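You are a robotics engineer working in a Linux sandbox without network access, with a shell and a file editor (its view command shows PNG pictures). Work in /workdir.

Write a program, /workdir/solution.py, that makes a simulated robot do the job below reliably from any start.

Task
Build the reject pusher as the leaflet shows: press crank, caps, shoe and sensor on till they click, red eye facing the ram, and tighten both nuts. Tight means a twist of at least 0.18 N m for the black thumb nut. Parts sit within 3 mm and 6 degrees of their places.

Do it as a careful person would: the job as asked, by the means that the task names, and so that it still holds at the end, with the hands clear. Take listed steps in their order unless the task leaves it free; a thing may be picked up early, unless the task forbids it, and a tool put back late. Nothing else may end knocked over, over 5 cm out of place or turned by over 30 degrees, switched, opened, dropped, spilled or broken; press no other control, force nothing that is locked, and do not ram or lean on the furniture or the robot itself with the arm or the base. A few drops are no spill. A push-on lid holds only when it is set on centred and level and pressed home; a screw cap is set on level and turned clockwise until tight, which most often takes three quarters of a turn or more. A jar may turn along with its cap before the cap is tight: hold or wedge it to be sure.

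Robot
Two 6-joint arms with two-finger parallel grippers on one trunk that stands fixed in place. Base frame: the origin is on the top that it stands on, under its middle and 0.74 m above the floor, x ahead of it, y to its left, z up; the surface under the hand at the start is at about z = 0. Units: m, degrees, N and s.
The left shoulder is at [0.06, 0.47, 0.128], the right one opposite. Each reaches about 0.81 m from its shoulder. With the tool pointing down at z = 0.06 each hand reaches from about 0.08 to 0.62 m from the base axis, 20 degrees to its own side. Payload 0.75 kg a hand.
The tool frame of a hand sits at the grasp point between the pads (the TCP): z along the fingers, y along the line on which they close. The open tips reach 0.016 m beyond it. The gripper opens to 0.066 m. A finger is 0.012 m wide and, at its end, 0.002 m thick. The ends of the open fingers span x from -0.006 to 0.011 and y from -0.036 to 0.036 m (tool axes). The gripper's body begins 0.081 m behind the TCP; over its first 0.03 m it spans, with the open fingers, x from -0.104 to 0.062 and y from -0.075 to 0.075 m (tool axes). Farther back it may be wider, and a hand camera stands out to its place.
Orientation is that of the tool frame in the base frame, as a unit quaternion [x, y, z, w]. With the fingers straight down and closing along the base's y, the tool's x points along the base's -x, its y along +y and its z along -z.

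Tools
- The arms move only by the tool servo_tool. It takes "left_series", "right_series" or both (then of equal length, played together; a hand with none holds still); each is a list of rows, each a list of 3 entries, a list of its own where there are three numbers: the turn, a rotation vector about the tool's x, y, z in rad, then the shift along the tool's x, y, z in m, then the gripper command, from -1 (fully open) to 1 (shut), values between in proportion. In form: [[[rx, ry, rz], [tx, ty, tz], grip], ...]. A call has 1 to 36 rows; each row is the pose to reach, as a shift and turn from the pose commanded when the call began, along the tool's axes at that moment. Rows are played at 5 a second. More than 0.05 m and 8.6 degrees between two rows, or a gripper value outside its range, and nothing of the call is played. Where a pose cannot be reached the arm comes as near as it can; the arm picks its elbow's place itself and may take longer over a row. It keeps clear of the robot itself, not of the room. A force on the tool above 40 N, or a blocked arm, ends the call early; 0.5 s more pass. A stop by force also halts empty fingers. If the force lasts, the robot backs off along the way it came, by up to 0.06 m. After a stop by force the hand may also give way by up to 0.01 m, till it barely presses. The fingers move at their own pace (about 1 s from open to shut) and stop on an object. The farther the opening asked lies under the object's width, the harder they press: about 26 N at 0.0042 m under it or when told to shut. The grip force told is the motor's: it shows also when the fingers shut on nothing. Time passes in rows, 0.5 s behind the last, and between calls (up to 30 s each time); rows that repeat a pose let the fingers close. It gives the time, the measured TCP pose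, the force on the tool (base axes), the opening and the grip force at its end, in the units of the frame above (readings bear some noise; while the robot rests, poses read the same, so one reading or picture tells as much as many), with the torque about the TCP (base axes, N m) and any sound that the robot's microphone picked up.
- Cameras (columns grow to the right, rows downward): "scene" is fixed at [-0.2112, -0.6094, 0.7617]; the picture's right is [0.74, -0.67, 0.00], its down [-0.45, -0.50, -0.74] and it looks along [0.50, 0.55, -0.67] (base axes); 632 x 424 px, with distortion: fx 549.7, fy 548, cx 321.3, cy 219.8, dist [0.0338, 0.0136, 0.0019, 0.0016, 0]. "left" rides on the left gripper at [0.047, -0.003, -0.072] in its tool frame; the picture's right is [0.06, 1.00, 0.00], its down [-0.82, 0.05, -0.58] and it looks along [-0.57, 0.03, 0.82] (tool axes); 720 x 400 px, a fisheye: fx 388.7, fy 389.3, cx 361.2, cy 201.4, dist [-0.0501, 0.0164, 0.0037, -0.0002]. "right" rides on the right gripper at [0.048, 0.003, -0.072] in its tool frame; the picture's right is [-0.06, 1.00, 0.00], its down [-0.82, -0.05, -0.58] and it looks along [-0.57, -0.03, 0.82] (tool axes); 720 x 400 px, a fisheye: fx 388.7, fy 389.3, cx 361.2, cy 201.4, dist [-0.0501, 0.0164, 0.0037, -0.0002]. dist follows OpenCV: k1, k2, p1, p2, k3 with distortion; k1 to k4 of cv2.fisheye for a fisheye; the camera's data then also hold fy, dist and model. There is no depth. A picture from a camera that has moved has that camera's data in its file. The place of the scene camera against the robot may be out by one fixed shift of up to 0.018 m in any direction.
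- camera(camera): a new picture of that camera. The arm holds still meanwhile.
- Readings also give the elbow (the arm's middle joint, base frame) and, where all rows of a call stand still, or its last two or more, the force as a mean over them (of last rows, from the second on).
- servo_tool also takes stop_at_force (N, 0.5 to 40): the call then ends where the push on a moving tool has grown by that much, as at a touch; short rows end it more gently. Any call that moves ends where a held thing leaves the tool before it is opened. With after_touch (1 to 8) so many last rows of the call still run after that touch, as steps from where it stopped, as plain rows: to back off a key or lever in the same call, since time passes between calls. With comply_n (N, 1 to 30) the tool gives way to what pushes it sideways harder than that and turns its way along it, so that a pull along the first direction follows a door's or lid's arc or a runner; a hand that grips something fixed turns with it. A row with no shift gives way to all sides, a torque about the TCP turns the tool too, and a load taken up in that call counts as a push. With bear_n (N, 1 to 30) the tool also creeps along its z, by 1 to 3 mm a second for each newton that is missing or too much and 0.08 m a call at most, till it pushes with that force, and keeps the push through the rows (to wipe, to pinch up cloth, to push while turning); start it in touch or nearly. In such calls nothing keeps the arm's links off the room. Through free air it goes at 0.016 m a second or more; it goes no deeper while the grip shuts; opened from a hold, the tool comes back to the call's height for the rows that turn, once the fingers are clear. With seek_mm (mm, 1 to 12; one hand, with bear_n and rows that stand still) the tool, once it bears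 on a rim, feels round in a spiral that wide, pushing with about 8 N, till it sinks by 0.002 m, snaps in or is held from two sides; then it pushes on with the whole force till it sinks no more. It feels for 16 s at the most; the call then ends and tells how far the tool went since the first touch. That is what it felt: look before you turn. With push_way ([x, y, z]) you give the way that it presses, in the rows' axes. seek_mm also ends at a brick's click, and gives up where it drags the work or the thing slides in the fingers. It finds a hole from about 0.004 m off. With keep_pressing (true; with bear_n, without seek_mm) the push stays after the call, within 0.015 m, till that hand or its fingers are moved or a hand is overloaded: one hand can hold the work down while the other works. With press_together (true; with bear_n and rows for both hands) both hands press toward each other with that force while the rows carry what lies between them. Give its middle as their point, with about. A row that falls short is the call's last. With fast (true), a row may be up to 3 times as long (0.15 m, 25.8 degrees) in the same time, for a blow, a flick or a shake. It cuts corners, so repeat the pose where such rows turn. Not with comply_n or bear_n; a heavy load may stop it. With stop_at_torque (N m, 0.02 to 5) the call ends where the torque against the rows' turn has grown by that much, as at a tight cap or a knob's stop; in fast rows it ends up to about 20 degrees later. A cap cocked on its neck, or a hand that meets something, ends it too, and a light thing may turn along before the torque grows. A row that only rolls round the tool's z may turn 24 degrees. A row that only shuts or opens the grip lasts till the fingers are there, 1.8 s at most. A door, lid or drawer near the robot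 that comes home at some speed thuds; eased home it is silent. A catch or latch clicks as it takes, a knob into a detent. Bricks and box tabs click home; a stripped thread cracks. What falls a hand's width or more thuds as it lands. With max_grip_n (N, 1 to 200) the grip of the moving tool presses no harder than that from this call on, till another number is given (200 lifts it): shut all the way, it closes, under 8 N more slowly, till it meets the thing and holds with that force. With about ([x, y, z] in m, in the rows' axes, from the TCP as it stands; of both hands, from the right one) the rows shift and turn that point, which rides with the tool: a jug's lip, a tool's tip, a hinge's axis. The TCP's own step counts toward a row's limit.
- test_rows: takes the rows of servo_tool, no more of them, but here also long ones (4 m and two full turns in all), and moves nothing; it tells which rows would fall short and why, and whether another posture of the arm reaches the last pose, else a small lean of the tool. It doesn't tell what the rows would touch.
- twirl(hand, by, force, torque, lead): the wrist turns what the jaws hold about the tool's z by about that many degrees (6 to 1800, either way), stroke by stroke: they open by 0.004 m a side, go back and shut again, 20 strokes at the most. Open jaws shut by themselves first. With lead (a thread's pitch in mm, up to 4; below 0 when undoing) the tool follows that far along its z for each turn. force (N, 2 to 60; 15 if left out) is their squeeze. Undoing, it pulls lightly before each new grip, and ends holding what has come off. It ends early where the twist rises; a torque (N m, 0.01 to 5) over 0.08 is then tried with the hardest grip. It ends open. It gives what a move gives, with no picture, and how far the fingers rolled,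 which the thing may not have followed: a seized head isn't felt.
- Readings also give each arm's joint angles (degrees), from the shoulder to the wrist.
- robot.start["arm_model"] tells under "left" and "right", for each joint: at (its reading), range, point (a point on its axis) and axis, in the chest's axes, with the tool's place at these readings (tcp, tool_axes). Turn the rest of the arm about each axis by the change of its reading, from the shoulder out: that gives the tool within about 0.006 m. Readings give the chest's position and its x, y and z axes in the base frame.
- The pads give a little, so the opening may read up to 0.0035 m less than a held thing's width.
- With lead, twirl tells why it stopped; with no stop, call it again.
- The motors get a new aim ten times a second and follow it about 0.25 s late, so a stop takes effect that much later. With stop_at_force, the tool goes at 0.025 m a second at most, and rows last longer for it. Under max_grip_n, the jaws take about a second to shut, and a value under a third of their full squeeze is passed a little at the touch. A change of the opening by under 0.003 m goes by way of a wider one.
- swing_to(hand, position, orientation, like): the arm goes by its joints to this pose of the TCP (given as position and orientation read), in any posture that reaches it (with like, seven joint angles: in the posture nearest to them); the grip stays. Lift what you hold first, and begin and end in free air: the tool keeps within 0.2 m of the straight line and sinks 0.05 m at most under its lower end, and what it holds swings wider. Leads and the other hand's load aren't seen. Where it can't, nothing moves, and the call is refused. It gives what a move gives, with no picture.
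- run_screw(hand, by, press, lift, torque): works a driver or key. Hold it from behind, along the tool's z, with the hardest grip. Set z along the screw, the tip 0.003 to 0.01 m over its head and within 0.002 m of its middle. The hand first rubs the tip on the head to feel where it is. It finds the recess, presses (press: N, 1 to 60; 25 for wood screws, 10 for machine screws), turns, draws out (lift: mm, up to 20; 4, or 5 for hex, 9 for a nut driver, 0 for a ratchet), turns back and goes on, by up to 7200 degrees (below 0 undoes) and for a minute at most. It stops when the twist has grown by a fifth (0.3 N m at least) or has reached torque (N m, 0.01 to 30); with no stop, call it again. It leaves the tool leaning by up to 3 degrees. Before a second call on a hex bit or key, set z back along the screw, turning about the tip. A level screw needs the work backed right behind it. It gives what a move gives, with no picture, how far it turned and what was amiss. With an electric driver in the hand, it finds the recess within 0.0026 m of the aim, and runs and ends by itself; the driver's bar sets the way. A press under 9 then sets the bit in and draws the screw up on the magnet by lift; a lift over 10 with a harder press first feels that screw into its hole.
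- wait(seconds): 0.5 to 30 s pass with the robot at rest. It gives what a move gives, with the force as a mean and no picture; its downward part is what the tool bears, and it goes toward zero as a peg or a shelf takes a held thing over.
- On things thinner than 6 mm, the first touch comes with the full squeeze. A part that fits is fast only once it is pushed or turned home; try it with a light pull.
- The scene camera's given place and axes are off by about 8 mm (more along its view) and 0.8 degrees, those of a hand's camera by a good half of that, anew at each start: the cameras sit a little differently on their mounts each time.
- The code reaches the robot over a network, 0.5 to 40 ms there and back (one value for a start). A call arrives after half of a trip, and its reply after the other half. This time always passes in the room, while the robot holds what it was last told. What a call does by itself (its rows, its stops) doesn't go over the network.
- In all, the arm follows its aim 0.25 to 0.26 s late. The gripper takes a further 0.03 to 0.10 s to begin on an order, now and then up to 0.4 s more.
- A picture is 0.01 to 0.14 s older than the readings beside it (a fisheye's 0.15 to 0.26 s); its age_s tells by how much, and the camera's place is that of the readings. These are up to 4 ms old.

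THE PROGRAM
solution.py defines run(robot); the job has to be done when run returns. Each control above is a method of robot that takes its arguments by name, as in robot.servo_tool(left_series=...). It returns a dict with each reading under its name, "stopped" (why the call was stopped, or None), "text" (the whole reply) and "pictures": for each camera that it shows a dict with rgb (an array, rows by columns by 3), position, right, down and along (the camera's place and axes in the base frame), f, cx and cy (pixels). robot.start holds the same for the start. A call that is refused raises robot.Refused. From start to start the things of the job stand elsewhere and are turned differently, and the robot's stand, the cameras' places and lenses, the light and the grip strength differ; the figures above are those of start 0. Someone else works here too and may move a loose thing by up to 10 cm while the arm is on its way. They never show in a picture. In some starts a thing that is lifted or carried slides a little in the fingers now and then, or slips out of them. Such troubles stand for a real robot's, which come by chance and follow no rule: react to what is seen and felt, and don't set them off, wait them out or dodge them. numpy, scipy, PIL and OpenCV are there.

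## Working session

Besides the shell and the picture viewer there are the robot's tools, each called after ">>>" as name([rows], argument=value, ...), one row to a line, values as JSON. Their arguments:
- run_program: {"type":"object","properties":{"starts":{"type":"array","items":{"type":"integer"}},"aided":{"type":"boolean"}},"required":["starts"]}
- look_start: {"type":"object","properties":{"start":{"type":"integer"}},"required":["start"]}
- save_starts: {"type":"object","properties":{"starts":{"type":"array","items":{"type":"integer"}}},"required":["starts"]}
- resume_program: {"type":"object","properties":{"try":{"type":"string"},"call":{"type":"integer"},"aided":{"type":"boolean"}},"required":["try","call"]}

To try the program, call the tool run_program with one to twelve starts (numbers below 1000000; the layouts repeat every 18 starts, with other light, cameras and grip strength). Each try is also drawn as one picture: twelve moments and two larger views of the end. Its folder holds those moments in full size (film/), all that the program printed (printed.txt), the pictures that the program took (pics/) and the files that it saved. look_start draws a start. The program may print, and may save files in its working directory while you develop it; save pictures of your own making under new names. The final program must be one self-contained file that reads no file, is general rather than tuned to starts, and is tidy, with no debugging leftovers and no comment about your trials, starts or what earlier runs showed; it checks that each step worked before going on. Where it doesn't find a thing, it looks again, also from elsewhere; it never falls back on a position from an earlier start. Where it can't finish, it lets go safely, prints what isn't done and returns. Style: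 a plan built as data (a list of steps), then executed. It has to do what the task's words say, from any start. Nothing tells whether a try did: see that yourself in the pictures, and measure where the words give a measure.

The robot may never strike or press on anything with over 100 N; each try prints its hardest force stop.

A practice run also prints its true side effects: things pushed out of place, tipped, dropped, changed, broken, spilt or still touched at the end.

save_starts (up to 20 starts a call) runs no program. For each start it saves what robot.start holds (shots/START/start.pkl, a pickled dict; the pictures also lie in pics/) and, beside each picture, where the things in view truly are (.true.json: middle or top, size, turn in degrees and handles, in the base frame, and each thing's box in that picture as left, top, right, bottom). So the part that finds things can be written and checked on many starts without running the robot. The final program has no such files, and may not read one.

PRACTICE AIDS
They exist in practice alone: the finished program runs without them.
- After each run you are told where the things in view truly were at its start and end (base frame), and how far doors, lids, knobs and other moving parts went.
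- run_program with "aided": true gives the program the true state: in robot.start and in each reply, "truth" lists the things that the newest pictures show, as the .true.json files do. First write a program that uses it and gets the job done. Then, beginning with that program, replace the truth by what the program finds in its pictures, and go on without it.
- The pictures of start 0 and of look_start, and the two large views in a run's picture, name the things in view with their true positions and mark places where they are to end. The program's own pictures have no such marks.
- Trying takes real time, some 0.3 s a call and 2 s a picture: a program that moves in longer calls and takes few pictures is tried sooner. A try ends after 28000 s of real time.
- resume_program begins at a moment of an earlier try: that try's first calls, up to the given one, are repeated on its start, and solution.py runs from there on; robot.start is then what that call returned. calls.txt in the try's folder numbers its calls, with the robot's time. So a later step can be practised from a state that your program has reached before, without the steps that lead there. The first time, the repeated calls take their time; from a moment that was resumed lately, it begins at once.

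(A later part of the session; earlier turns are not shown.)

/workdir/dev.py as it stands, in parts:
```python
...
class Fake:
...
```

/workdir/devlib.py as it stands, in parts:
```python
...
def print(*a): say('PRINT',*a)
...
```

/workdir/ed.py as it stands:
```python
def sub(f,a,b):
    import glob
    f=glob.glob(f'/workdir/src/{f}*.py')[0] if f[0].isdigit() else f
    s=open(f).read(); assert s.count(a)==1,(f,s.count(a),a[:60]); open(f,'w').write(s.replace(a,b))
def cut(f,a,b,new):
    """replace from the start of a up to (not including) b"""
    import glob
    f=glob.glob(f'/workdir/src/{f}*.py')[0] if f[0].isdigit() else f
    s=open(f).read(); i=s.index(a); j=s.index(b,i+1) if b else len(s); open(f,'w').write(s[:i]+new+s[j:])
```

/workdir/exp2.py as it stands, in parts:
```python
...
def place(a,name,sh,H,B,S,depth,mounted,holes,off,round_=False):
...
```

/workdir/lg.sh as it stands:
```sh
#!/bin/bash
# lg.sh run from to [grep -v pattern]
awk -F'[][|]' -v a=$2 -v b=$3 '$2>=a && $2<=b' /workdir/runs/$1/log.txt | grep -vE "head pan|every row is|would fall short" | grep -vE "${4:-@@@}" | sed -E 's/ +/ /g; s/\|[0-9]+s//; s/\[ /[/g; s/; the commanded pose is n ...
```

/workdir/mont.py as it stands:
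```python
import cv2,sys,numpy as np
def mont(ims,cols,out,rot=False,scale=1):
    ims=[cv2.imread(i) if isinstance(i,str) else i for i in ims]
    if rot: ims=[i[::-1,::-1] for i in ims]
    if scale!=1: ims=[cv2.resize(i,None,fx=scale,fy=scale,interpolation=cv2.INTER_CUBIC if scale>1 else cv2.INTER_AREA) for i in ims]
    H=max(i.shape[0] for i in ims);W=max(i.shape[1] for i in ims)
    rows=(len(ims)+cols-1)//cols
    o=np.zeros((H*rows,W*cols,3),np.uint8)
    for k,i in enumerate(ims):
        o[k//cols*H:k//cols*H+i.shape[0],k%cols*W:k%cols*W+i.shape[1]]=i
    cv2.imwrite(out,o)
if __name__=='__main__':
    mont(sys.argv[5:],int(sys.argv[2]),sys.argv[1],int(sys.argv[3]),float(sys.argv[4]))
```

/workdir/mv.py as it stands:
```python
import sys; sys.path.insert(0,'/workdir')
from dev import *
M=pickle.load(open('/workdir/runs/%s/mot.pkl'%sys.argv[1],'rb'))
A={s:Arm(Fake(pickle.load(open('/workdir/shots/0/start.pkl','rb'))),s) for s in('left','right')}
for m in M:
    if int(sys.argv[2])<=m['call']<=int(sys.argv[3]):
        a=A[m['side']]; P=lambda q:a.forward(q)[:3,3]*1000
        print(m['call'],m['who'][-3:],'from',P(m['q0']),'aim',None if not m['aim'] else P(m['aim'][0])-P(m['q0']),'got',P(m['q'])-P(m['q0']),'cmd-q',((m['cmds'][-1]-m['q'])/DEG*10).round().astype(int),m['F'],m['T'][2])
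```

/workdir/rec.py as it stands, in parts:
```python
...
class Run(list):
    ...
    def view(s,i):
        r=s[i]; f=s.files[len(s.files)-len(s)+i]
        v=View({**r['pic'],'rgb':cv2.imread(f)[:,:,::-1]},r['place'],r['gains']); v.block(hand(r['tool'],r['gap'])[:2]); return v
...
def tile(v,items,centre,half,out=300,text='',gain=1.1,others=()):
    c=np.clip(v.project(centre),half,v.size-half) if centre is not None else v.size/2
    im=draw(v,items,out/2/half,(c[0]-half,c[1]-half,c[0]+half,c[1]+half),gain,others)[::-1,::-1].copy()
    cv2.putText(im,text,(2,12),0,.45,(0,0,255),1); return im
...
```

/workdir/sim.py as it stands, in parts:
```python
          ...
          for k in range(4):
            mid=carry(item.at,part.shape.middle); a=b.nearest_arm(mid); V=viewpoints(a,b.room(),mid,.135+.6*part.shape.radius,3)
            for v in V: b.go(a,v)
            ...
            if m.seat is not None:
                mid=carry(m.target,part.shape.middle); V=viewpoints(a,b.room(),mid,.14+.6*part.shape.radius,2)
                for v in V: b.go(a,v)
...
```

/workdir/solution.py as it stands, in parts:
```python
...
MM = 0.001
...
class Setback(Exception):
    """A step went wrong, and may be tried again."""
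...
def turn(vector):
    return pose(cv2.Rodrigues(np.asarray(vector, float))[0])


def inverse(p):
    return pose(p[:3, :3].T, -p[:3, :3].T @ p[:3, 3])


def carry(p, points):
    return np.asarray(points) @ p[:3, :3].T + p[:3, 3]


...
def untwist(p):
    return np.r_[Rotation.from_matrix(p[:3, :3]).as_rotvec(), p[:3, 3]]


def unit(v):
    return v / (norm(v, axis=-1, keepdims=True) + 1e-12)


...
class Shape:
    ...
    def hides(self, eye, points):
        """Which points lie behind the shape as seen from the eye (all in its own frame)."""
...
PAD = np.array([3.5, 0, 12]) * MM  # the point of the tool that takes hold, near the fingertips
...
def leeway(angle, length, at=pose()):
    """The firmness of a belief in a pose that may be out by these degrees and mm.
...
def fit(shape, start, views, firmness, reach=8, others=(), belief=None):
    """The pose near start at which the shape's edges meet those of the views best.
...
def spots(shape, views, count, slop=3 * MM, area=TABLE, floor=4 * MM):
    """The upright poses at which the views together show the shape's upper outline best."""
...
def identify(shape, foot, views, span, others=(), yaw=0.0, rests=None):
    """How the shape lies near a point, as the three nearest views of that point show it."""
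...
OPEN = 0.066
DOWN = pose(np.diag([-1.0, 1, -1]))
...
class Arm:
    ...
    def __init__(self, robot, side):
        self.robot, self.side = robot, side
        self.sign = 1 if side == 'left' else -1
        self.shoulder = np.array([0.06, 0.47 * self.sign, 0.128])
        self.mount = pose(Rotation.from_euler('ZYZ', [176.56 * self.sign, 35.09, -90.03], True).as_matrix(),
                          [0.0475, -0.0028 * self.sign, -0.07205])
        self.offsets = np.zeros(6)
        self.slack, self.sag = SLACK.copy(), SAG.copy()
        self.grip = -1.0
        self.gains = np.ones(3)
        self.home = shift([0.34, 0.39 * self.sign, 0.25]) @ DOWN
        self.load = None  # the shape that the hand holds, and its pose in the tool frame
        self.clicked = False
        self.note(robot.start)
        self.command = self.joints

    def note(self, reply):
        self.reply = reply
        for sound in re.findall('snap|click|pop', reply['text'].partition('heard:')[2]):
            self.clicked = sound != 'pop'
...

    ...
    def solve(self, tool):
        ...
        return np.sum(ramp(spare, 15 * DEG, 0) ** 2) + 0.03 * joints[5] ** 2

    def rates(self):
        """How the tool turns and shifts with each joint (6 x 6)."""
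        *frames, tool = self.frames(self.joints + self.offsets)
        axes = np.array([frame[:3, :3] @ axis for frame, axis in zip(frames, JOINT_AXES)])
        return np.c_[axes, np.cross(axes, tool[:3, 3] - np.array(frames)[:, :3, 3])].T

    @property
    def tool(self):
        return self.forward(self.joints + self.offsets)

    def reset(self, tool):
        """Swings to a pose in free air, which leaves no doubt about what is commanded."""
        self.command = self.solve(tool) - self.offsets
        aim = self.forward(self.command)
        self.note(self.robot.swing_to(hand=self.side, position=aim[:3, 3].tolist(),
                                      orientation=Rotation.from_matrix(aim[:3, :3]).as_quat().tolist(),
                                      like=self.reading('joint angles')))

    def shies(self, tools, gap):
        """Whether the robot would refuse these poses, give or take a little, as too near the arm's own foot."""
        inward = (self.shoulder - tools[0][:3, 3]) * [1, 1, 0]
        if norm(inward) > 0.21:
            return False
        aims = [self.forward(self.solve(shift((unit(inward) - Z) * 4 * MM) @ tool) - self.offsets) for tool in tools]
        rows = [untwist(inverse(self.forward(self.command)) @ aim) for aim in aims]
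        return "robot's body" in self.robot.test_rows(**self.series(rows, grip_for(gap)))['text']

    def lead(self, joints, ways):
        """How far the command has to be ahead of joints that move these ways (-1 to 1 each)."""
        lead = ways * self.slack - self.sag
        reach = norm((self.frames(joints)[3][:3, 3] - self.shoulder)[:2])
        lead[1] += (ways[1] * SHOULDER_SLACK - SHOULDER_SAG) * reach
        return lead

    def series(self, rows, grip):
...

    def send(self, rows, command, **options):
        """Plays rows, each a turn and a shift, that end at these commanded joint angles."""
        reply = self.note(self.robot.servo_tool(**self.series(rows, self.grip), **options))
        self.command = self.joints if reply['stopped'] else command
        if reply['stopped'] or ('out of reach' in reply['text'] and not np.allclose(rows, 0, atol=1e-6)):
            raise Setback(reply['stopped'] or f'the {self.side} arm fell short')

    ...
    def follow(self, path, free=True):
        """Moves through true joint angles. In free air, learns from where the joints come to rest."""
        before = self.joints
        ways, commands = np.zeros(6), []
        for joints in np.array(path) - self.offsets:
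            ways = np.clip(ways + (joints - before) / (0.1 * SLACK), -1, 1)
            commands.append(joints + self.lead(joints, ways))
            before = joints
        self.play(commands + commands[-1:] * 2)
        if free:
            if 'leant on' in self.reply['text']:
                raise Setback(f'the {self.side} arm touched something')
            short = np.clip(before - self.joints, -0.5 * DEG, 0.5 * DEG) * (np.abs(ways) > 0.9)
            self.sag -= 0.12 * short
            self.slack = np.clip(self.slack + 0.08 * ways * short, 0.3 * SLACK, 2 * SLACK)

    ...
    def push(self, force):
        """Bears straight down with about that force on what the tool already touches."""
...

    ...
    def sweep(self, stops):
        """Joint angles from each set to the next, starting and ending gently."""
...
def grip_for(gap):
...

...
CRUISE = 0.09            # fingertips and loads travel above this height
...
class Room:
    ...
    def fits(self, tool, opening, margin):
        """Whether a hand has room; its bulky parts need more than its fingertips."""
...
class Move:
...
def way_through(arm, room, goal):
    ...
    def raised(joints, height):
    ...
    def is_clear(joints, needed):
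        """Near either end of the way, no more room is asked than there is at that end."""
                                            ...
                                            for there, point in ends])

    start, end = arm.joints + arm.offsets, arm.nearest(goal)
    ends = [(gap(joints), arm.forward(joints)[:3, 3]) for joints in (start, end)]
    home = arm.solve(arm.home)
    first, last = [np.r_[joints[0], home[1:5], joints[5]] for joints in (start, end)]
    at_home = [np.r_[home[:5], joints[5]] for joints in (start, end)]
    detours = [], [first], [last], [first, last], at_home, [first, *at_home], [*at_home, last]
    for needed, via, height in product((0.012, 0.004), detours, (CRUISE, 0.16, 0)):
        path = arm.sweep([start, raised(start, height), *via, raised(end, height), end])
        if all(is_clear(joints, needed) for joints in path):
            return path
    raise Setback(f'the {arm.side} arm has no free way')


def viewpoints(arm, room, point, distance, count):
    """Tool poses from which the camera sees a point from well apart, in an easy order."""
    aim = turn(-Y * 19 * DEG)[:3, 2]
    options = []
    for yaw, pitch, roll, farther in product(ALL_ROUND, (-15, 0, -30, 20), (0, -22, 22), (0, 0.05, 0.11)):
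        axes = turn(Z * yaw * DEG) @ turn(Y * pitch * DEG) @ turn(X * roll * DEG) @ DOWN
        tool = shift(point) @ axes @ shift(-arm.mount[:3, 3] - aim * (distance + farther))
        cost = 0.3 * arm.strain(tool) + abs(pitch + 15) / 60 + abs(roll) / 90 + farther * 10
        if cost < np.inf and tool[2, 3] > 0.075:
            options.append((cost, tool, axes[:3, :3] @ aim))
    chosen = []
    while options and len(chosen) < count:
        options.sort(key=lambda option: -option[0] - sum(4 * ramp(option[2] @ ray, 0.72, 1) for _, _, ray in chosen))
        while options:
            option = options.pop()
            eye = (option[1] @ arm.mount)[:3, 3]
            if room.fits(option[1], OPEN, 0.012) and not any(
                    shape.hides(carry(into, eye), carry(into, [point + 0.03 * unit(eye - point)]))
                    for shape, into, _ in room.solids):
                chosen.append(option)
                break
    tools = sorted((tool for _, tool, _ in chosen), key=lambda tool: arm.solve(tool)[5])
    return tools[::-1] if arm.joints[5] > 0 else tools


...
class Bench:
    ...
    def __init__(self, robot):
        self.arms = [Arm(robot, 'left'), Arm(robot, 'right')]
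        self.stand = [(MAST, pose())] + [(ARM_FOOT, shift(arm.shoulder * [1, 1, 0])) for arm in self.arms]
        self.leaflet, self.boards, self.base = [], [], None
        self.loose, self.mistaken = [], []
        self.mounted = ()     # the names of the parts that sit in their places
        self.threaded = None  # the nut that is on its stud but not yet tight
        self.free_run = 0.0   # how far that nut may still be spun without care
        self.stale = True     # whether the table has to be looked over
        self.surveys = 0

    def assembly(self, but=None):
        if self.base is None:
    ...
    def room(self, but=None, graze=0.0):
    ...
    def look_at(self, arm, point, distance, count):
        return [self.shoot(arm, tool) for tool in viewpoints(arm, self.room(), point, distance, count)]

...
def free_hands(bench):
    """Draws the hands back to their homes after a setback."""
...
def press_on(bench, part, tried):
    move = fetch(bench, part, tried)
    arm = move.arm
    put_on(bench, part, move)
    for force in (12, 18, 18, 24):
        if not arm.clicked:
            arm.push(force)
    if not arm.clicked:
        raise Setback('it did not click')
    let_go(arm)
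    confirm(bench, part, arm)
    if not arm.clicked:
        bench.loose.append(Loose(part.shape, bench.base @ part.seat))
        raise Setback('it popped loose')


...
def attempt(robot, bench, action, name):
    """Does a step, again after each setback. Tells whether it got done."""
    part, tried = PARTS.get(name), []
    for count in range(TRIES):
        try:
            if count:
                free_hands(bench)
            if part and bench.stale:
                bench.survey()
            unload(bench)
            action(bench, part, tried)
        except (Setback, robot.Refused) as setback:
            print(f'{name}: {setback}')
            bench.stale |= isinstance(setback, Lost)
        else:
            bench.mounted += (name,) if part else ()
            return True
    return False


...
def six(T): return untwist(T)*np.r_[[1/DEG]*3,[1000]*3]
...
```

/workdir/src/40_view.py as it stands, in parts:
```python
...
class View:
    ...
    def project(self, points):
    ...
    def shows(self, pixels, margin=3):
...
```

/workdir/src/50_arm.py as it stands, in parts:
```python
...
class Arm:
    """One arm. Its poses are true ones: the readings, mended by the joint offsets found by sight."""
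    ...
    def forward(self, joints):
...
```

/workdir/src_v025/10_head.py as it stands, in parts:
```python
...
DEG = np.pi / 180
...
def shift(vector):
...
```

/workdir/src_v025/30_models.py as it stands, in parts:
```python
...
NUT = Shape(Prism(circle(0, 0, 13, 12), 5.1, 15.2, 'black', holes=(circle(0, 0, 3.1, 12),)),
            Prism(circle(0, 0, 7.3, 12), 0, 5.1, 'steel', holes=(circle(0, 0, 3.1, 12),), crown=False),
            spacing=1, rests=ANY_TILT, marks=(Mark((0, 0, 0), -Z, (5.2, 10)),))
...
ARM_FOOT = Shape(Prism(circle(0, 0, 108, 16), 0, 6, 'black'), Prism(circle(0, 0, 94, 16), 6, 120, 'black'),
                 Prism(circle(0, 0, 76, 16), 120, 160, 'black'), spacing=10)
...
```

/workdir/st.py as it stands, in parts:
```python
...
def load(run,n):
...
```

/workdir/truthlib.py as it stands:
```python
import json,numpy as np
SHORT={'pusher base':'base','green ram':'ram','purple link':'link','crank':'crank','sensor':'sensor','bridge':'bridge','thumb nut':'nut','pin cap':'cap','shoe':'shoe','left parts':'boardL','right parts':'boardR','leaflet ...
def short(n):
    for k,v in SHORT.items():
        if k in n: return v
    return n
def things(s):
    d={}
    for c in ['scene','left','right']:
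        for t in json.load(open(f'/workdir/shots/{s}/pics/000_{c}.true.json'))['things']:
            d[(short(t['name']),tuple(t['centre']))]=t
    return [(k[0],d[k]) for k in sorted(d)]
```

```bash
cd /workdir && grep -E "^\[(74[0-9]|75[0-3])\|" runs/026_start39/log.txt | cut -c1-260; python mv.py 026_start39 740 753 | cut -c1-170; grep -E "^ *(744|753)\b" runs/026_start39/calls.txt | cut -c1-300; echo; ./lg.sh 026_start50 722 750; python mv.py 026_start50 728 746 | cut -c1-170; echo;  grep -E "stock|identify NUT" runs/026_start70/log.txt | cut -c1-200
```

```text
[740|936s|p119]     refit BASE 0.60 n878 [-0.2  0.   0.  -0.   0.  -0.3]
[740|936s|p119]     refit BASE 0.67 n761 [-0.   0.   0.  -0.4 -0.2  0.4]
[740|936s|p119]   SEAT link score 0.75 n667 [2.  0.1 0.2 1.  0.2 0.3] clicked False
[740|936s|p119] STEP crank cap cpu 92 rss 221 08:47:27
[744|949s|p120]   ~ right hand out of reach, approached as far as the arm can: row 15 (row 15: the arm would meet the robot's body; short by 0.006 m and 0.0 degrees)
[744|949s|p120] PRINT crank cap: the right arm fell short
[744|949s|p120] free_hands
[753|966s|p121]   ~ right hand out of reach, approached as far as the arm can: row 15 (row 15: the arm would meet the robot's body; short by 0.008 m and 0.0 degrees)
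[753|966s|p121] PRINT crank cap: the right arm fell short
[753|966s|p121] free_hands
741 ['park', 'follow', 'safe'] from [189.6  17.1 145.3] aim [144.72 372.13 105.26] got [145.1 372.6 106.5] cmd-q [  1 -16   1  -2  -1   0] [11.4, -3.7, 3.8] 0.08
742 ['go', 'follow', 'safe'] from [ 335.6 -388.9  248.2] aim [-278.59  114.96 -147.9 ] got [-277.9  115.3 -147.9] cmd-q [2 0 0 0 0 1] [0.6, 0.8, 5.7] 0.04
745 ['glide', 'follow', 'safe'] from [   8.7 -324.4   93.5] aim [-17.59   2.92  24.12] got [-18.1   2.9  29.6] cmd-q [ 1 -7 -2  1 -8  3] [-0.2, 1.8, -8.6] 0.14
746 ['park', 'follow', 'safe'] from [  -9.4 -321.5  123.1] aim [345.79 -68.16 125.28] got [343.3 -67.8 133.1] cmd-q [ -5 -11   2   3 -10  -2] [-0.9, 2.1, -5.8] -0.04
748 ['free_hands', 'set_fingers', 'safe'] from [ 335.1 -389.1  249.3] aim None got [ 0.   0.1 -1.1] cmd-q [-3  1 -2  2 -1 -1] [-1.2, 0.2, 4.6] -0.03
750 ['free_hands', 'set_fingers', 'safe'] from [333.3 389.8 250.8] aim None got [ 0.1 -0.2 -0.4] cmd-q [-1  1 -1  1 -1 -1] [-0.4, -0.9, 3.7] -0.01
751 ['go', 'follow', 'safe'] from [ 335.1 -389.   248.2] aim [-278.09  115.06 -147.9 ] got [-278.   115.6 -146.5] cmd-q [ 1  2  2 -1 -3  1] [1.0, 0.3, 5.7] 0.01
744 948.9 s servo_tool
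753 965.8 s servo_tool

[722|p148] refit BASE 0.65 n808 [0.2 0. 0. -0.2 -0.3 -0.7]
[722|p148] refit BASE 0.61 n810 [-0.1 -0. 0.2 0.5 0.8 -0.8]
[722|p148] SEAT ram cap score 0.84 n186 [-0.3 1.3 -0. -0.4 0.2 0.1] clicked True
[722|p148] STEP shoe cpu 110 rss 220 08:49:39
[729|p151] identify SHOE 0.82 marks 0.50 tilt 0 yaw -125 [257.6 -473.7 9. ] foot -1.0 3
[737|p151] pick right w52 open66 lean0 cost0.0 q [1.4 -12.8 147.8 -0. 45. -53.3] -> seat [53.8 17.7 97. 0.1 65.2 -47.2]
[739|p152] refit SHOE 0.80 n328 [0. -0. 0. -0.1 -0.5 -0.2]
[741|p152] UNSETTLED [0.7 -3.2 0. -3.5 -2.3 16.3]
[742|p153] refit SHOE 0.79 n328 [0. 0. 0.1 0.1 0. -0. ]
[744|p153] UNSETTLED [0.3 -3. -0.2 -2.6 -0.3 16.7]
[745|p153] ~ stopped in row 3 (right hand): the force on the tool passed its limit at 40 N (the readings are from after the stop); the commanded pose is now the me
[745|p153] PRINT shoe: stopped in row 3 (right hand): the force on the tool passed its limit at 40 N (the readings are from after the stop)
[745|p153] free_hands
728 ['go', 'follow', 'safe'] from [ 270.5 -438.8   64.5] aim [ 36.17 -43.34  12.11] got [ 36.5 -43.9  -5.7] cmd-q [ 16 -12 -27 -18  51  25] [2.4, -1.4, 6.7] 0.03
738 ['go', 'follow', 'safe'] from [ 307.  -482.7   58.8] aim [-34.2   19.42  -0.75] got [-31.1  20.9 -14.7] cmd-q [ 23 -22 -29 -35  64  40] [2.6, -1.1, 5.2] -0.06
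740 ['glide', 'follow', 'safe'] from [ 275.9 -461.8   44.1] aim [-1.78 -0.76 -0.93] got [  4.1   1.1 -15.8] cmd-q [ 21 -24 -27 -36  67  43] [0.2, -0.8, 8.0] 0.03
741 ['glide', 'follow', 'safe'] from [ 280.  -460.7   28.3] aim [-5.88 -1.86 14.87] got [-2.1 -0.3 -1.7] cmd-q [ 21 -35 -34 -35  73  43] [7.2, -0.8, -8.2] -0.03
743 ['glide', 'follow', 'safe'] from [ 277.9 -461.    26.6] aim [-3.86 -1.66 16.56] got [-2.6 -0.3 -1.5] cmd-q [ 23 -38 -37 -37  73  45] [0.2, -1.5, -11.4] -0.06
744 ['glide', 'follow', 'safe'] from [ 275.3 -461.3   25.1] aim [-1.26 -1.36 18.06] got [0.3 0.6 1.1] cmd-q [ 23 -37 -37 -38  72  47] [0.6, -1.5, -11.9] -0.03
746 ['glide', 'follow', 'safe'] from [ 282.1 -459.7   17.4] aim [-1.69 -1.69 30.61] got [ 2.4 -2.  36.2] cmd-q [ 0 -9 -7 -1  6  2] [0.8, 1.2, -10.4] 0.04

[70|140s|p31] stock SENSOR[228 440  13] CRANK[119 331  13] RAM[ 42 198  18] BRIDGE[ 179 -228   15] NUT[ 245 -467    2] NUT[379  19   7] LINK[310 213  19] CAP[ 382 -164    4] CAP[ 371 -277    6] SHOE[ 
[538|638s|p88]   identify NUT 0.82 marks 0.50 tilt 0 yaw 2 [377.9  18.    7.9] foot 0.3 3
[686|870s|p109]   identify NUT 0.88 marks 0.50 tilt 0 yaw 53 [ 246.  -461.5    8.3] foot 0.7 3
[791|913s|p113]   identify NUT 0.01 marks 0.50 tilt 90 yaw 77 [ 241.  -465.1   29.4] foot 16.4 3
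[863|1061s|p145] stock NUT[139 -59  64] LINK[311 213  18] CAP[ 383 -164    4] CAP[ 371 -277    8] SHOE[ 358 -369   16] 2 boards; base [ 77.1 156.4 -14.9]
[870|1110s|p148]   identify NUT 0.19 marks 0.50 tilt 90 yaw -107 [136.1 -47.   52.5] foot 39.5 3
[941|1256s|p180] stock NUT[189  30   5] LINK[310 213  19] CAP[ 373 -277    2] CAP[ 381 -165    6] SHOE[ 357 -369   18] 2 boards; base [ 77.4 157.9 -15.5]
[948|1295s|p183]   identify NUT 0.26 marks 0.29 tilt 151 yaw 167 [188.3  34.8   8.6] foot -4.2 3
[1020|1442s|p215] stock NUT[172  73  66] LINK[311 213  18] CAP[ 371 -277    7] CAP[ 381 -165    6] SHOE[ 358 -369   15] 2 boards; base [ 77.3 157.7 -15. ]
[1026|1483s|p218]   identify NUT 0.21 marks 0.83 tilt 123 yaw 82 [182.7  67.9  65.8] foot 50.9 3
[1097|1626s|p250] stock NUT[139 -64  63] LINK[310 213  18] CAP[ 383 -164    4] CAP[ 372 -277    8] SHOE[ 359 -369   17] 2 boards; base [ 77.1 157.  -14.6]
[1104|1670s|p253]   identify NUT 0.12 marks 0.59 tilt 90 yaw 37 [136.7 -52.   50.9] foot 37.9 3
```

```bash
cd /workdir && python mv.py 026_start50 720 728 | cut -c1-170; cat > t.py <<'E'
from dev import *
A={s:Arm(Fake(pickle.load(open('/workdir/shots/0/start.pkl','rb'))),s) for s in('left','right')}
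out=[];allm=[]
for d in sorted(glob.glob('runs/02[3456]*')):
    M=pickle.load(open(d+'/mot.pkl','rb'))
    for m in M:
        if m['aim'] and m['aim'][1]:
            e=(m['q']-m['aim'][0])/DEG; a=A[m['side']]; allm.append(np.abs(e).max())
            if np.abs(e).max()>1.0: print(d[5:],m['call'],m['who'][:2],e.round(1),(m['q']/DEG).round(),((a.forward(m['q'])-a.forward(m['aim'][0]))[:3,3]*1000).round(),len(m['cmds']),round(m['dt'],1))
print(len(allm),np.percentile(allm,[50,90,99,99.9]))
E
python t.py | awk '!s[$1]++ || c[$1]++<2' | cut -c1-200
```

```text
721 ['go', 'follow', 'safe'] from [296.2 -19.8 131. ] aim [-13.34  -8.6    3.71] got [-15.1 -12.3   2.5] cmd-q [ -1  -1 -40   6  44  -7] [7.5, 15.0, 0.5] -0.06
724 ['go', 'follow', 'safe'] from [281.1 -32.1 133.5] aim [   0.02 -423.9   -48.17] got [   0.  -424.1  -66.8] cmd-q [ 19  -4 -32 -20  62  25] [0.7, 1.4, 7.0] -0.05
726 ['go', 'follow', 'safe'] from [ 281.1 -456.2   66.7] aim [-10.57  16.15  16.48] got [-10.6  17.4  -2.2] cmd-q [ 11  -9 -29  -2  61 -14] [1.7, 0.2, 7.5] -0.17
728 ['go', 'follow', 'safe'] from [ 270.5 -438.8   64.5] aim [ 36.17 -43.34  12.11] got [ 36.5 -43.9  -5.7] cmd-q [ 16 -12 -27 -18  51  25] [2.4, -1.4, 6.7] 0.03
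023_start1 198 ['shoot', 'go'] [-0.  -0.4  1.   0.2 -0.8 -0.1] [-48.  44.  51. -15.  89. 100.] [ 0.  1. -1.] 21 4.8
023_start1 387 ['settle', 'glide'] [ 0.1 -0.1 -0.2 -1.1 -0.2  1. ] [  -2.    3.  140.   71.   27. -106.] [ 1. -1.  1.] 5 1.5
023_start1 697 ['free_hands', 'park'] [-0.9  0.3 -2.1 -0.2  1.6 -0.7] [ 15. -12.  97.  -2.  96.  16.] [ 3. -4. 10.] 15 3.5
023_start15 458 ['free_hands', 'park'] [-0.9 -0.8  0.5  1.  -0.4 -0.8] [ 15. -13. 100.  -0.  94.  15.] [-2. -1.  1.] 29 9.9
023_start3 86 ['put_on', 'go'] [ 0.1 -0.6  1.  -0.1 -0.5  0.2] [-67.  31.  64.  -1.  85.  19.] [-1.  2. -0.] 13 3.3
023_start3 162 ['attempt', 'free_hands'] [ -7.9 -50.6  72.    5.2 -22.   63.9] [-81. -10. 122.   4.  68.  77.] [-96. 237.   7.] 2 0.9
023_start3 163 ['free_hands', 'park'] [ 1.6 -1.  -0.2 -1.8 -0.   2. ] [-14. -14. 100.  -3.  94. -18.] [-1.  2.  6.] 33 7.2
023_start4 64 ['shoot', 'go'] [ 0.1  0.7 -1.3 -0.1  0.8  0.2] [ -70.   41.   42.   -4.   97. -158.] [ 1. -1.  0.] 20 4.6
023_start4 231 ['shoot', 'go'] [-0.1  1.2 -2.   0.1  1.1 -0.1] [ -70.   41.   41.   -4.   98. -159.] [ 1. -2. -1.] 21 4.7
024_start1 514 ['settle', 'glide'] [ 0.1  0.2 -0.4 -1.1  0.   1. ] [ -4.  -2. 141.  62.  30. -98.] [ 1. -0. -0.] 5 1.6
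024_start13 788 ['put_on', 'go'] [-0.2 -0.4  1.2  0.1 -0.8 -0.2] [ 65.  37.  56.   2.  85. -13.] [ 1. -2. -2.] 21 4.8
024_start13 802 ['let_go', 'glide'] [-0.1  0.6 -1.1 -0.   0.8 -0.1] [ 65.  38.  53.   3.  89. -14.] [1. 1. 0.] 9 2.4
024_start16 573 ['shoot', 'go'] [ 0.2 -0.4  1.  -0.4 -0.8 -0.2] [ -65.   43.   48.   17.   93. -101.] [-0.  1. -2.] 18 4.1
024_start17 1001 ['put_on', 'go'] [-0.1  0.7 -1.1  0.2  0.5 -0.2] [69. 33. 65. -6. 68. 26.] [ 1.  2. -1.] 16 3.9
025_start36 740 ['free_hands', 'park'] [-3.5 -2.6  6.1  2.8 -5.6 -4. ] [ 13. -15. 106.   2.  87.  13.] [ -4.  -9. -19.] 31 10.5
025_start40 64 ['shoot', 'go'] [ 0.1 -0.7  1.4  0.  -0.6  0.2] [ -70.   38.   46.   -4.   95. -158.] [ 0.  3. -1.] 20 4.5
025_start45 911 ['attempt', 'free_hands'] [ -3.9  -7.7   2.1   6.6   6.7 -10.1] [ 94.  53.  46. -52.  79.  88.] [ 37. -32.  53.] 2 0.9
025_start45 913 ['free_hands', 'park'] [-5.   2.  -6.2 -0.4  7.9 -1. ] [ 11. -11.  94.   0. 103.  18.] [  2. -26.  23.] 24 5.3
025_start51 245 ['shoot', 'go'] [ 0.   0.7 -1.4  0.1  0.8 -0.1] [-57.  39.  48. -13.  95.  86.] [ 1. -1.  0.] 13 3.2
025_start51 743 ['put_on', 'go'] [-0.1 -0.5  1.1  0.2 -0.7 -0.5] [-66.  31.  68.   3.  82.  31.] [-2.  2. -2.] 12 3.1
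025_start52 1084 ['shoot', 'go'] [-0.   1.1  0.1  0.1 -0.7 -0. ] [ 40.  20.  90.  -8.  83. 147.] [ 1.  1. -9.] 23 5.3
025_start52 1090 ['pick_up', 'go'] [ 0.1  1.   0.2  0.1 -0.2 -0.1] [ 31.  13. 110.   3.  60.  70.] [-2. -0. -7.] 27 11.6
025_start52 1112 ['shoot', 'go'] [-0.   1.3  0.1 -0.1 -1.   0.1] [ 40.  20.  90.  -8.  83. 147.] [  2.   1. -10.] 22 5.1
026_start37 237 ['shoot', 'go'] [ 0.  -0.9  1.6  0.1 -0.7 -0. ] [-48.  43.  53. -15.  88. 100.] [-1.  3. -0.] 21 5.0
026_start39 746 ['free_hands', 'park'] [ 0.3 -0.6 -0.9 -0.2  1.1  0.1] [ 16. -13.  99.   0.  95.  17.] [-2.  0.  8.] 18 4.1
026_start39 755 ['free_hands', 'park'] [-0.   0.1 -1.5 -0.2  1.4  0.1] [ 16. -13.  98.   0.  95.  17.] [ 0. -1.  7.] 18 4.1
026_start39 764 ['free_hands', 'park'] [ 0.2 -0.4 -1.4  0.   1.2 -0.1] [ 16. -13.  99.   0.  95.  17.] [-1.  1.  9.] 18 4.1
026_start48 333 ['attempt', 'free_hands'] [-26.1 -36.5  51.4 -13.2  16.3 -70.1] [ 32.  -2. 119.  14.  82.  40.] [ -32. -343.    7.] 2 1.0
026_start48 335 ['free_hands', 'park'] [-0.7 -1.4 -0.2 -0.   0.7 -0.8] [ 16. -14. 100.  -1.  94.  15.] [-4. -5.  8.] 8 2.1
026_start50 717 ['let_go', 'glide'] [ 0.1 -3.4  5.7 -0.4 -5.2  0.3] [65. 28. 70. -2. 78. -5.] [-2. -5.  0.] 9 2.3
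026_start50 719 ['shoot', 'go'] [-0.1 -3.   5.1  0.4 -4.7 -1.4] [ 57.  29.  68.  14.  80. -94.] [-2. -3. -0.] 17 4.1
026_start50 721 ['shoot', 'go'] [ 0.2 -2.2  4.1 -0.6 -4.6  0.8] [64. 15. 90. -3. 55.  7.] [-2. -4. -1.] 19 4.4
11430 [0.27 0.47 0.77 5.96]
```

```bash
cd /workdir && python mv.py 026_start50 712 719 | cut -c1-170; ./lg.sh 026_start50 710 719; cat > t.py <<'E'
from dev import *
for run,cs in (('026_start50',(714,715,716,717)),('025_start36',(735,737,738,739,740))):
  M=pickle.load(open(f'runs/{run}/mot.pkl','rb'))
  for m in M:
    if m['call'] in cs: print(m['call'],m['who'][1:3],'dt',round(m['dt'],2),'c0',m['c0']/DEG,'q',m['q']/DEG,len(m['cmds']),'c1',m['cmds'][0]/DEG,'cN',m['cmds'][-1]/DEG)
E
python t.py
```

```text
712 ['glide', 'follow', 'safe'] from [284.6 -11.7  79.7] aim [-0.31  0.1  -3.03] got [-0.1  1.1 -1.2] cmd-q [ 1 -2  2  1 -1  0] [4.1, 6.8, 11.3] -0.01
713 ['glide', 'follow', 'safe'] from [284.5 -10.6  78.5] aim [-0.21 -0.99 -2.74] got [0. 0. 0.] cmd-q [ 1 -1  3 -2 -2  4] [-0.9, -1.3, 8.1] 0.02
714 ['glide', 'follow', 'safe'] from [284.5 -10.6  78.5] aim [-0.21 -0.99 -2.74] got [0. 0. 0.] cmd-q [ 1 -1  3 -2 -2  4] [-0.1, 0.2, 8.4] -0.05
715 ['press_on', 'push', 'safe'] from [284.5 -10.6  78.5] aim None got [-0.1 -0.4 -1.2] cmd-q [-1 11  5  2 -1 -1] [-1.0, -3.3, 16.2] -0.03
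716 ['let_go', 'set_fingers', 'safe'] from [284.4 -11.   77.3] aim None got [0.1 0.  0.3] cmd-q [-1 11  6  2 -1 -1] [0.5, 0.3, 0.5] -0.02
717 ['glide', 'follow', 'safe'] from [284.5 -11.   77.6] aim [ 0.01 -0.49 50.17] got [-1.8 -5.5 50.2] cmd-q [ -2   6 -64   5  52  -3] [-0.1, 0.3, -7.5] -0.01
718 ['let_go', 'set_fingers', 'safe'] from [282.7 -16.5 127.8] aim None got [0.3 0.5 2.3] cmd-q [ -2   7 -60   4  50  -3] [-1.2, -0.5, -8.2] 0.01
719 ['go', 'follow', 'safe'] from [283.  -16.  130.1] aim [15.03 -0.72  1.03] got [13.2 -3.8  0.9] cmd-q [ -1  27 -58  -1  49  11] [-10.7, -14.4, -3.9] -0.09
[714|p146] lowered; left [0.2 1. 2.7] F [-0.1, 0.2, 8.4]
[715|p146] ~ heard: snap
[715|p146] push 12 z 77.7 [-1.0, -3.3, 16.2]
[716|p146] ~ right hand out of reach, approached as far as the arm can: row 1 (row 1: the arm can't take that pose from this posture; short by 0.0 m and 3.0 degree
714 ['glide', 'follow'] dt 1.5 c0 [64.55 32.93 70.57 -1.45 74.83 -4.7 ] q [64.43 33.04 70.25 -1.26 75.03 -5.06] 5 c1 [64.46 32.78 70.43 -1.35 74.92 -4.87] cN [64.55 32.93 70.57 -1.45 74.83 -4.7 ]
715 ['press_on', 'push'] dt 1.5 c0 [64.55 32.93 70.57 -1.45 74.83 -4.7 ] q [64.46 33.05 70.46 -1.36 74.87 -5.  ] 5 c1 [64.5  33.32 70.71 -1.35 74.82 -4.85] cN [64.39 34.11 71.01 -1.16 74.79 -5.14]
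716 ['let_go', 'set_fingers'] dt 1.8 c0 [64.39 34.11 71.01 -1.16 74.79 -5.14] q [64.45 33.05 70.41 -1.36 74.92 -5.01] 2 c1 [64.39 34.11 71.01 -1.16 74.79 -5.14] cN [64.39 34.11 71.01 -1.16 74.79 -5.14]
717 ['glide', 'follow'] dt 2.3 c0 [64.39 34.11 71.01 -1.16 74.79 -5.14] q [64.53 27.74 69.72 -1.77 78.12 -4.71] 9 c1 [64.41 30.13 69.49 -1.26 75.45 -5.07] cN [64.32 28.35 63.36 -1.3  83.36 -5.02]
735 ['press_on', 'push'] dt 1.6 c0 [  67.91   40.06   57.91   -0.49   80.45 -142.56] q [  68.04   40.43   57.81   -0.41   80.59 -142.75] 5 c1 [  67.94   40.52   58.06   -0.43   80.49 -142.61] cN [  68.01   41.45   58.35   -0.3    80.58 -142.7 ]
737 ['free_hands', 'set_fingers'] dt 1.1 c0 [  68.01   41.45   58.35   -0.3    80.58 -142.7 ] q [  68.04   40.33   57.91   -0.43   80.42 -142.74] 2 c1 [  68.01   41.45   58.35   -0.3    80.58 -142.7 ] cN [  68.01   41.45   58.35   -0.3    80.58 -142.7 ]
738 ['glide', 'follow'] dt 2.0 c0 [  68.01   41.45   58.35   -0.3    80.58 -142.7 ] q [  68.1    35.85   60.5    -0.66   79.41 -142.69] 6 c1 [  68.     37.5    56.55   -0.32   81.31 -142.7 ] cN [  68.     36.87   52.83   -0.34   85.67 -142.66]
740 ['park', 'follow'] dt 10.5 c0 [  68.     36.87   52.83   -0.34   85.67 -142.66] q [ 12.71 -15.28 105.72   2.3   86.8   13.33] 31 c1 [  68.05   33.09   58.85   -0.55   80.57 -142.66] cN [ 16.04 -14.27  99.71  -0.28  92.5   17.39]
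```

```bash
cd /workdir && cat > t.py <<'E'
from dev import *
A={s:Arm(Fake(pickle.load(open('/workdir/shots/0/start.pkl','rb'))),s) for s in('left','right')}
for d in sorted(glob.glob('runs/02[56]*')):
  M=pickle.load(open(f'{d}/mot.pkl','rb'))
  for p,m,n in zip(M,M[1:],M[2:]):
    if 'push' in p['who'] and 'press_on' in p['who'] and 'set_fingers' in m['who']:
        a=A[m['side']]; P=lambda q:a.forward(q)[:3,3]*1000
        print(d[9:],m['call'],m['load'],m['side'][0],'cmd-z',round((P(p['cmds'][-1])-P(p['q']))[2],1),'sank',(P(m['q'])-P(p['q'])).round(1),'F',p['F'][2],m['F'][2],'dt',round(m['dt'],1),'next err',round(np.abs(n['q']-n['aim'][0]).max()/DEG,1),(m['q']/DEG).round())
E
python t.py | cut -c1-170; grep -h "take that pose" runs/0[12]*/log.txt | grep -v "would fall" | cut -c1-200 | head
```

```text
start36 737 CAP r cmd-z -12.4 sank [0.1 0.2 0.4] F 19.9 -0.1 dt 1.1 next err 6.9 [  68.   40.   58.   -0.   80. -143.]
start40 773 CAP r cmd-z -11.0 sank [ -0.9  -2.6 -11.6] F 15.2 5.8 dt 1.2 next err 0.2 [68. 30. 79.  1. 73. -5.]
start42 808 CAP r cmd-z -21.1 sank [ 0.8 -2.4 -9.1] F 13.0 12.3 dt 1.1 next err 0.4 [ 63.  45.  57.  12.  55. 144.]
start42 997 CAP r cmd-z -15.3 sank [ 0.5 -1.5 -3.3] F 13.0 12.6 dt 1.1 next err 0.2 [ 60.  39.  63.  11.  71. 115.]
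start44 629 CAP r cmd-z -15.5 sank [ 2.2 -1.3 -0.9] F 15.8 16.2 dt 1.2 next err 0.1 [ 65.  36.  69.   7.  60. 153.]
start44 669 CAP r cmd-z -10.8 sank [ -0.6  -2.9 -10.8] F 15.2 7.7 dt 1.1 next err 0.4 [67. 33. 73. -2. 75. -7.]
start45 160 SENSOR l cmd-z -23.7 sank [ 0.  0. -0.] F 30.4 29.9 dt 1.0 next err 0.2 [-75.  11. 115.  15.  35. 152.]
start46 572 CAP r cmd-z -19.8 sank [-2.2  1.4 -2.1] F 13.8 19.2 dt 1.2 next err 0.3 [  71.   40.   65.  -19.   53. -136.]
start47 634 CAP r cmd-z -18.6 sank [ 0.7 -0.4 -1. ] F 17.1 14.7 dt 1.1 next err 0.2 [  77.   36.   73.  -30.   47. -119.]
start47 672 CAP r cmd-z -12.7 sank [ 1.  -2.7 -9.5] F 20.1 8.0 dt 1.1 next err 0.2 [ 66.  36.  68.   2.  73. -11.]
start51 805 CAP r cmd-z -15.1 sank [ 1.3 -1.3 -2.3] F 18.7 16.8 dt 1.1 next err 0.8 [ 64.  39.  63.   9.  68. 136.]
start51 845 CAP r cmd-z -10.8 sank [ -1.4  -2.6 -11.6] F 15.5 9.2 dt 1.3 next err 0.5 [66. 33. 74. -1. 75. -9.]
start37 764 CAP r cmd-z -17.0 sank [ 2.1  0.  -1.3] F 19.0 13.4 dt 1.1 next err 0.1 [ 66.  37.  68.  14.  62. 133.]
start37 807 CAP r cmd-z -11.1 sank [ -1.   -3.5 -11.1] F 19.5 8.3 dt 1.1 next err 0.2 [71. 33. 74. -2. 76. -7.]
start38 823 CAP r cmd-z -13.5 sank [ -0.4  -2.  -11.1] F 16.2 11.5 dt 1.1 next err 0.3 [67. 38. 64.  4. 80. -7.]
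start43 613 CAP r cmd-z -25.9 sank [ 2.5 -1.  -1.3] F 23.6 22.2 dt 1.1 next err 0.2 [ 66.  33.  74.  16.  59. 135.]
start48 909 CAP r cmd-z -10.6 sank [ 0.5 -2.  -4.2] F 20.2 13.7 dt 1.2 next err 0.5 [79. 31. 76. -1. 74. 50.]
start50 679 CAP r cmd-z -15.9 sank [ 1.5 -0.8 -2.5] F 21.5 10.7 dt 1.1 next err 0.3 [ 63.  42.  57.  11.  71. 126.]
start50 716 CAP r cmd-z -12.2 sank [0.1 0.  0.3] F 16.2 0.5 dt 1.8 next err 5.7 [64. 33. 70. -1. 75. -5.]
start53 1011 CAP l cmd-z -10.2 sank [ -1.6   2.9 -10. ] F 17.5 5.3 dt 1.2 next err 0.5 [-51.  11. 109. -16.  50.  47.]
start59 802 CAP r cmd-z -15.8 sank [-1.8  0.8 -2. ] F 14.7 14.5 dt 1.2 next err 0.3 [68. 32. 75. -7. 60. 17.]
[1342|2043s|p248]   ~ right hand out of reach, approached as far as the arm can: row 1 (row 1: the arm can't take that pose from this posture; short by 0.0 m and 3.0 degree
[736|1168s|p141]   ~ right hand out of reach, approached as far as the arm can: row 1 (row 1: the arm can't take that pose from this posture; short by 0.0 m and 3.0 degree
[716|1130s|p146]   ~ right hand out of reach, approached as far as the arm can: row 1 (row 1: the arm can't take that pose from this posture; short by 0.0 m and 3.0 degree
```

```bash
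cd /workdir && cat > t.py <<'E'
from st import *
R=Run('026_start70'); P=np.array([.155,-.489,.008]); L=[]
for i in range(110,146):
    v=R.view(i); px=v.project(P)
    if v.shows(px,30): L.append((norm(v.place[:3,3]-P),i,v))
L.sort(key=lambda x:x[0]); print([(round(d,2),i) for d,i,v in L])
mont([tile(v,[(ARM_FOOT,shift([.06,-.47,0])),(NUT,shift(P-[0,0,.008]))][:2*(k%2)],P,110,400,str(i),1.8) for k,(d,i,v) in enumerate(L[:6])],3,'v/a.png')
E
python t.py
```

```text
[(np.float64(0.21), 112), (np.float64(0.25), 111), (np.float64(0.27), 113), (np.float64(0.42), 133), (np.float64(0.44), 129), (np.float64(0.45), 135), (np.float64(0.45), 128), (np.float64(0.61), 143), (np.float64(0.62), 144)]
```

View /workdir/v/a.png

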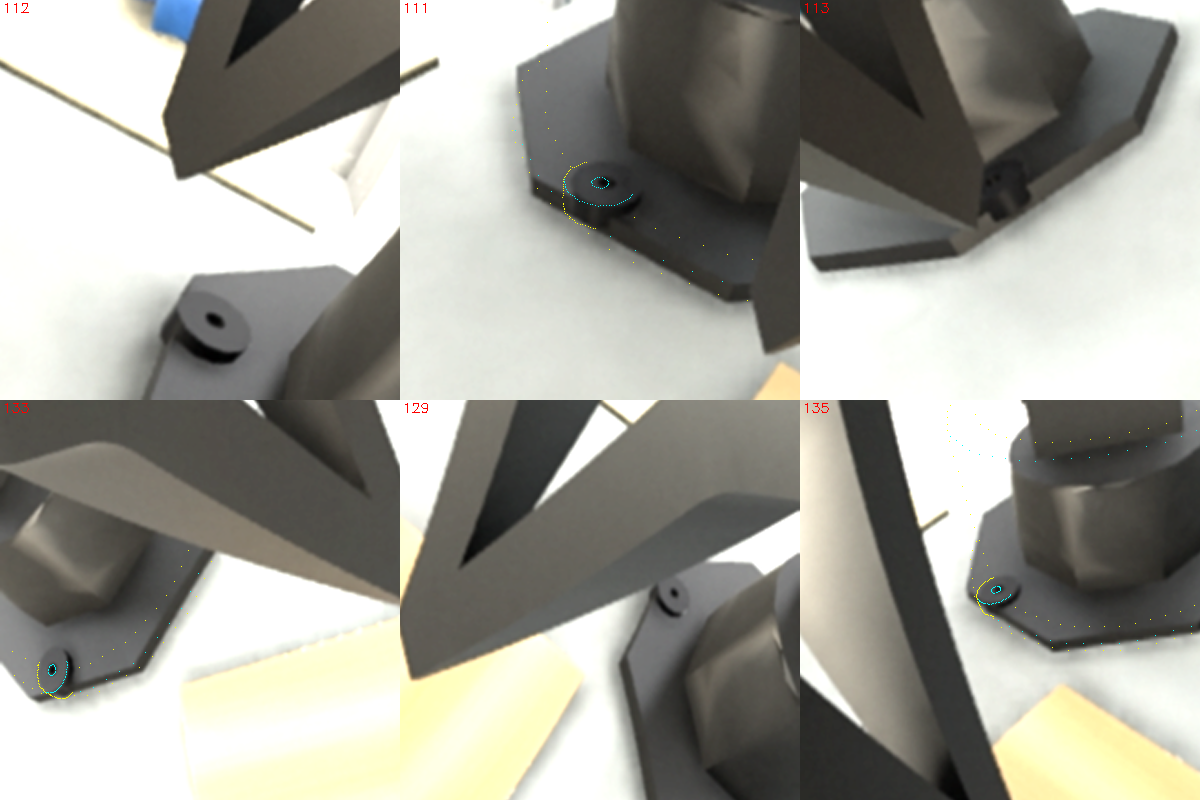

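```bash
cd /workdir && python - <<'E'
from ed import *
sub('50','''        self.clicked = False
        self.note(robot.start)''','''        self.clicked = False
        self.in_doubt = False  # whether the robot has altered what was commanded
        self.note(robot.start)''')
sub('50','''        self.command = self.solve(tool) - self.offsets
        aim''','''        joints = self.solve(tool) - self.offsets
        self.command, self.in_doubt = joints + self.lead(joints, np.zeros(6)), False
        aim''')
cut('50','''    def shies(self''','''    def lead(self''','''    def shies(self, tools, gap):
        """Whether the robot would refuse these poses, give or take a little, as too near the arm's own foot."""
        inward = (self.shoulder - np.array(tools)[:, :3, 3]) * [1, 1, 0]
        if norm(inward, axis=1).min() > 0.22:
            return False
        back = inverse(self.forward(self.command))
        rows = [untwist(back @ self.forward(self.solve(shift((way - Z) * 4 * MM) @ tool) - self.offsets))
                for way, tool in zip(unit(inward), tools)]
        rows = rows[::-(len(rows) // 36 + 1)][::-1]
        try:
            verdict = self.robot.test_rows(**self.series(rows, grip_for(gap)))['text']
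        except self.robot.Refused:
            return True
        return "robot's body" in verdict or 'no clear posture' in verdict

''')
sub('50','''        if reply['stopped'] or ('out of reach' in reply['text'] and not np.allclose(rows, 0, atol=1e-6)):
''','''        short = 'out of reach' in reply['text']
        self.in_doubt |= short
        if reply['stopped'] or short and not np.allclose(rows, 0, atol=1e-6):
''')
sub('50','''        if free:
            if 'leant on' in self.reply['text']:
                raise Setback(f'the {self.side} arm touched something')
''','''        if free and 'leant on' in self.reply['text']:
            raise Setback(f'the {self.side} arm touched something')
        if free and self.in_doubt:
            self.reset(self.forward(path[-1]))
        elif free:
''')
sub('50','''    @property
    def gap(self):''','''    def press(self):
        """Bears down harder and harder till something clicks, and eases off again."""
        for force in (12, 18, 18, 24):
            self.push(force)
            if self.clicked:
                break
        self.push(3)

    @property
    def gap(self):''')
sub('90','''    for force in (12, 18, 18, 24):
        if not arm.clicked:
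            arm.push(force)
''','''    if not arm.clicked:
        arm.press()
''')
sub('60','''    for needed, via, height in product((0.012, 0.004), detours, (CRUISE, 0.16, 0)):
        path = arm.sweep([start, raised(start, height), *via, raised(end, height), end])
        if all(is_clear(joints, needed) for joints in path):
''','''    for wary, needed, via, height in product((True, False), (0.012, 0.004), detours, (CRUISE, 0.16, 0)):
        path = arm.sweep([start, raised(start, height), *via, raised(end, height), end])
        if (all(is_clear(joints, needed) for joints in path)
                and not (wary and arm.shies([arm.forward(joints) for joints in path], arm.gap))):
''')
sub('60','''def viewpoints(arm, room, point, distance, count):
    """Tool poses from which the camera sees a point from well apart, in an easy order."""''','''def viewpoints(arm, room, point, distance, count, variety):
    """Tool poses from which the camera sees a point from well apart, in an easy order. Each variety gives others."""''')
sub('60','''    aim = turn(-Y * 19 * DEG)[:3, 2]
''','''    aim, dice = turn(-Y * 19 * DEG)[:3, 2], np.random.default_rng(variety)
''')
sub('60','''            options.append((cost, tool, axes[:3, :3] @ aim))''','''            options.append((cost + dice.uniform(0, 0.3 * variety), tool, axes[:3, :3] @ aim))''')
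cut('60','''            option = options.pop()
''','''    tools = sorted(''','''            option = options.pop()
            if room.fits(option[1], OPEN, 0.012) and not is_hidden(option[1]) and not arm.shies([option[1]], OPEN):
                chosen.append(option)
                break
''')
sub('60','''    aim, dice = ''','''    def is_hidden(tool):
        eye = (tool @ arm.mount)[:3, 3]
        return any(shape.hides(carry(into, eye), carry(into, [point + 0.03 * unit(eye - point)]))
                   for shape, into, _ in room.solids)

    aim, dice = ''')
sub('70','''point, distance, count)]''','''point, distance, count, self.retries)]''')
sub('70','''        self.surveys = 0
''','''        self.surveys = 0
        self.retries = 0      # of the step in hand
''')
sub('90','''        try:
            if count:
                free_hands(bench)
            if part and''','''        bench.retries = count
        try:
            if count:
                free_hands(bench)
            if part and''')
sub('sim.py','part.shape.radius,3)','part.shape.radius,3,0)')
sub('sim.py','part.shape.radius,2)','part.shape.radius,2,0)')
E
cat > t.py <<'E'
from st import *
R=Run('026_start70'); P=np.array([.155,-.489,.0])
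V=[R.view(i) for i in (111,112,113)]
for d in ([0,0,0],[.006,-.004,0]):
    f=identify(NUT,P+d,V,30); print(f.score,six(f.at))
f=fit(NUT,shift(P),V,leeway(8,8)); print(f.score,six(f.at))
for i in (111,112,133,129,135,128): print(i,fit(NUT,shift(P),[R.view(i)],leeway(1,3),5).score)
print([six(a)[3:5] for a in spots(NUT,V,6,area=np.array([[.12,-.58],[.36,-.35]]))])
E
python t.py
cat > exp7.py <<'E'
def run(robot):
    a=Arm(robot,'right')
    for az in (0,30,60):
      a.reset(shift(a.shoulder*[1,1,0])@turn(Z*az*DEG)@shift([.26,0,.1])@DOWN)
      for gap in (.036,.066):
       for z in (.008,):
        out=[]
        for tilt in (0,15,30,37,45,53,60):
          best=None
          for r in np.arange(.17,.06,-.005):
            T=shift(a.shoulder*[1,1,0])@turn(Z*az*DEG)@shift([r,0,z])@turn(Y*tilt*DEG)@DOWN@shift(-PAD)
            t=robot.test_rows(**a.series([untwist(inverse(a.forward(a.command))@T)],grip_for(gap)))['text']
            if 'every row' not in t: break
            best=r
          out.append(f"{tilt}:{best and round(best*1000)}{'b' if 'body' in t else 'x'}")
        print(az,gap,*out)
E
cat src/*.py exp7.py > solution.py
```

```text
0.42215165846633457 [   0.      0.    -60.75  154.12 -487.27    1.  ]
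0.4264966346693332 [  -0.      0.    -38.62  154.12 -487.28    0.99]
0.418468750927957 [   0.36    0.18    1.24  154.16 -487.06    0.36]
111 0.41657693853478295
112 0.5087437730231507
133 0.597103596530583
129 0.5548664669238601
135 0.5295894874507603
128 0.5079259230268659
[array([ 160., -480.]), array([ 132.5, -440. ]), array([ 317.5, -365. ]), array([ 180., -490.]), array([ 157.5, -460. ]), array([ 147.5, -392.5])]
```

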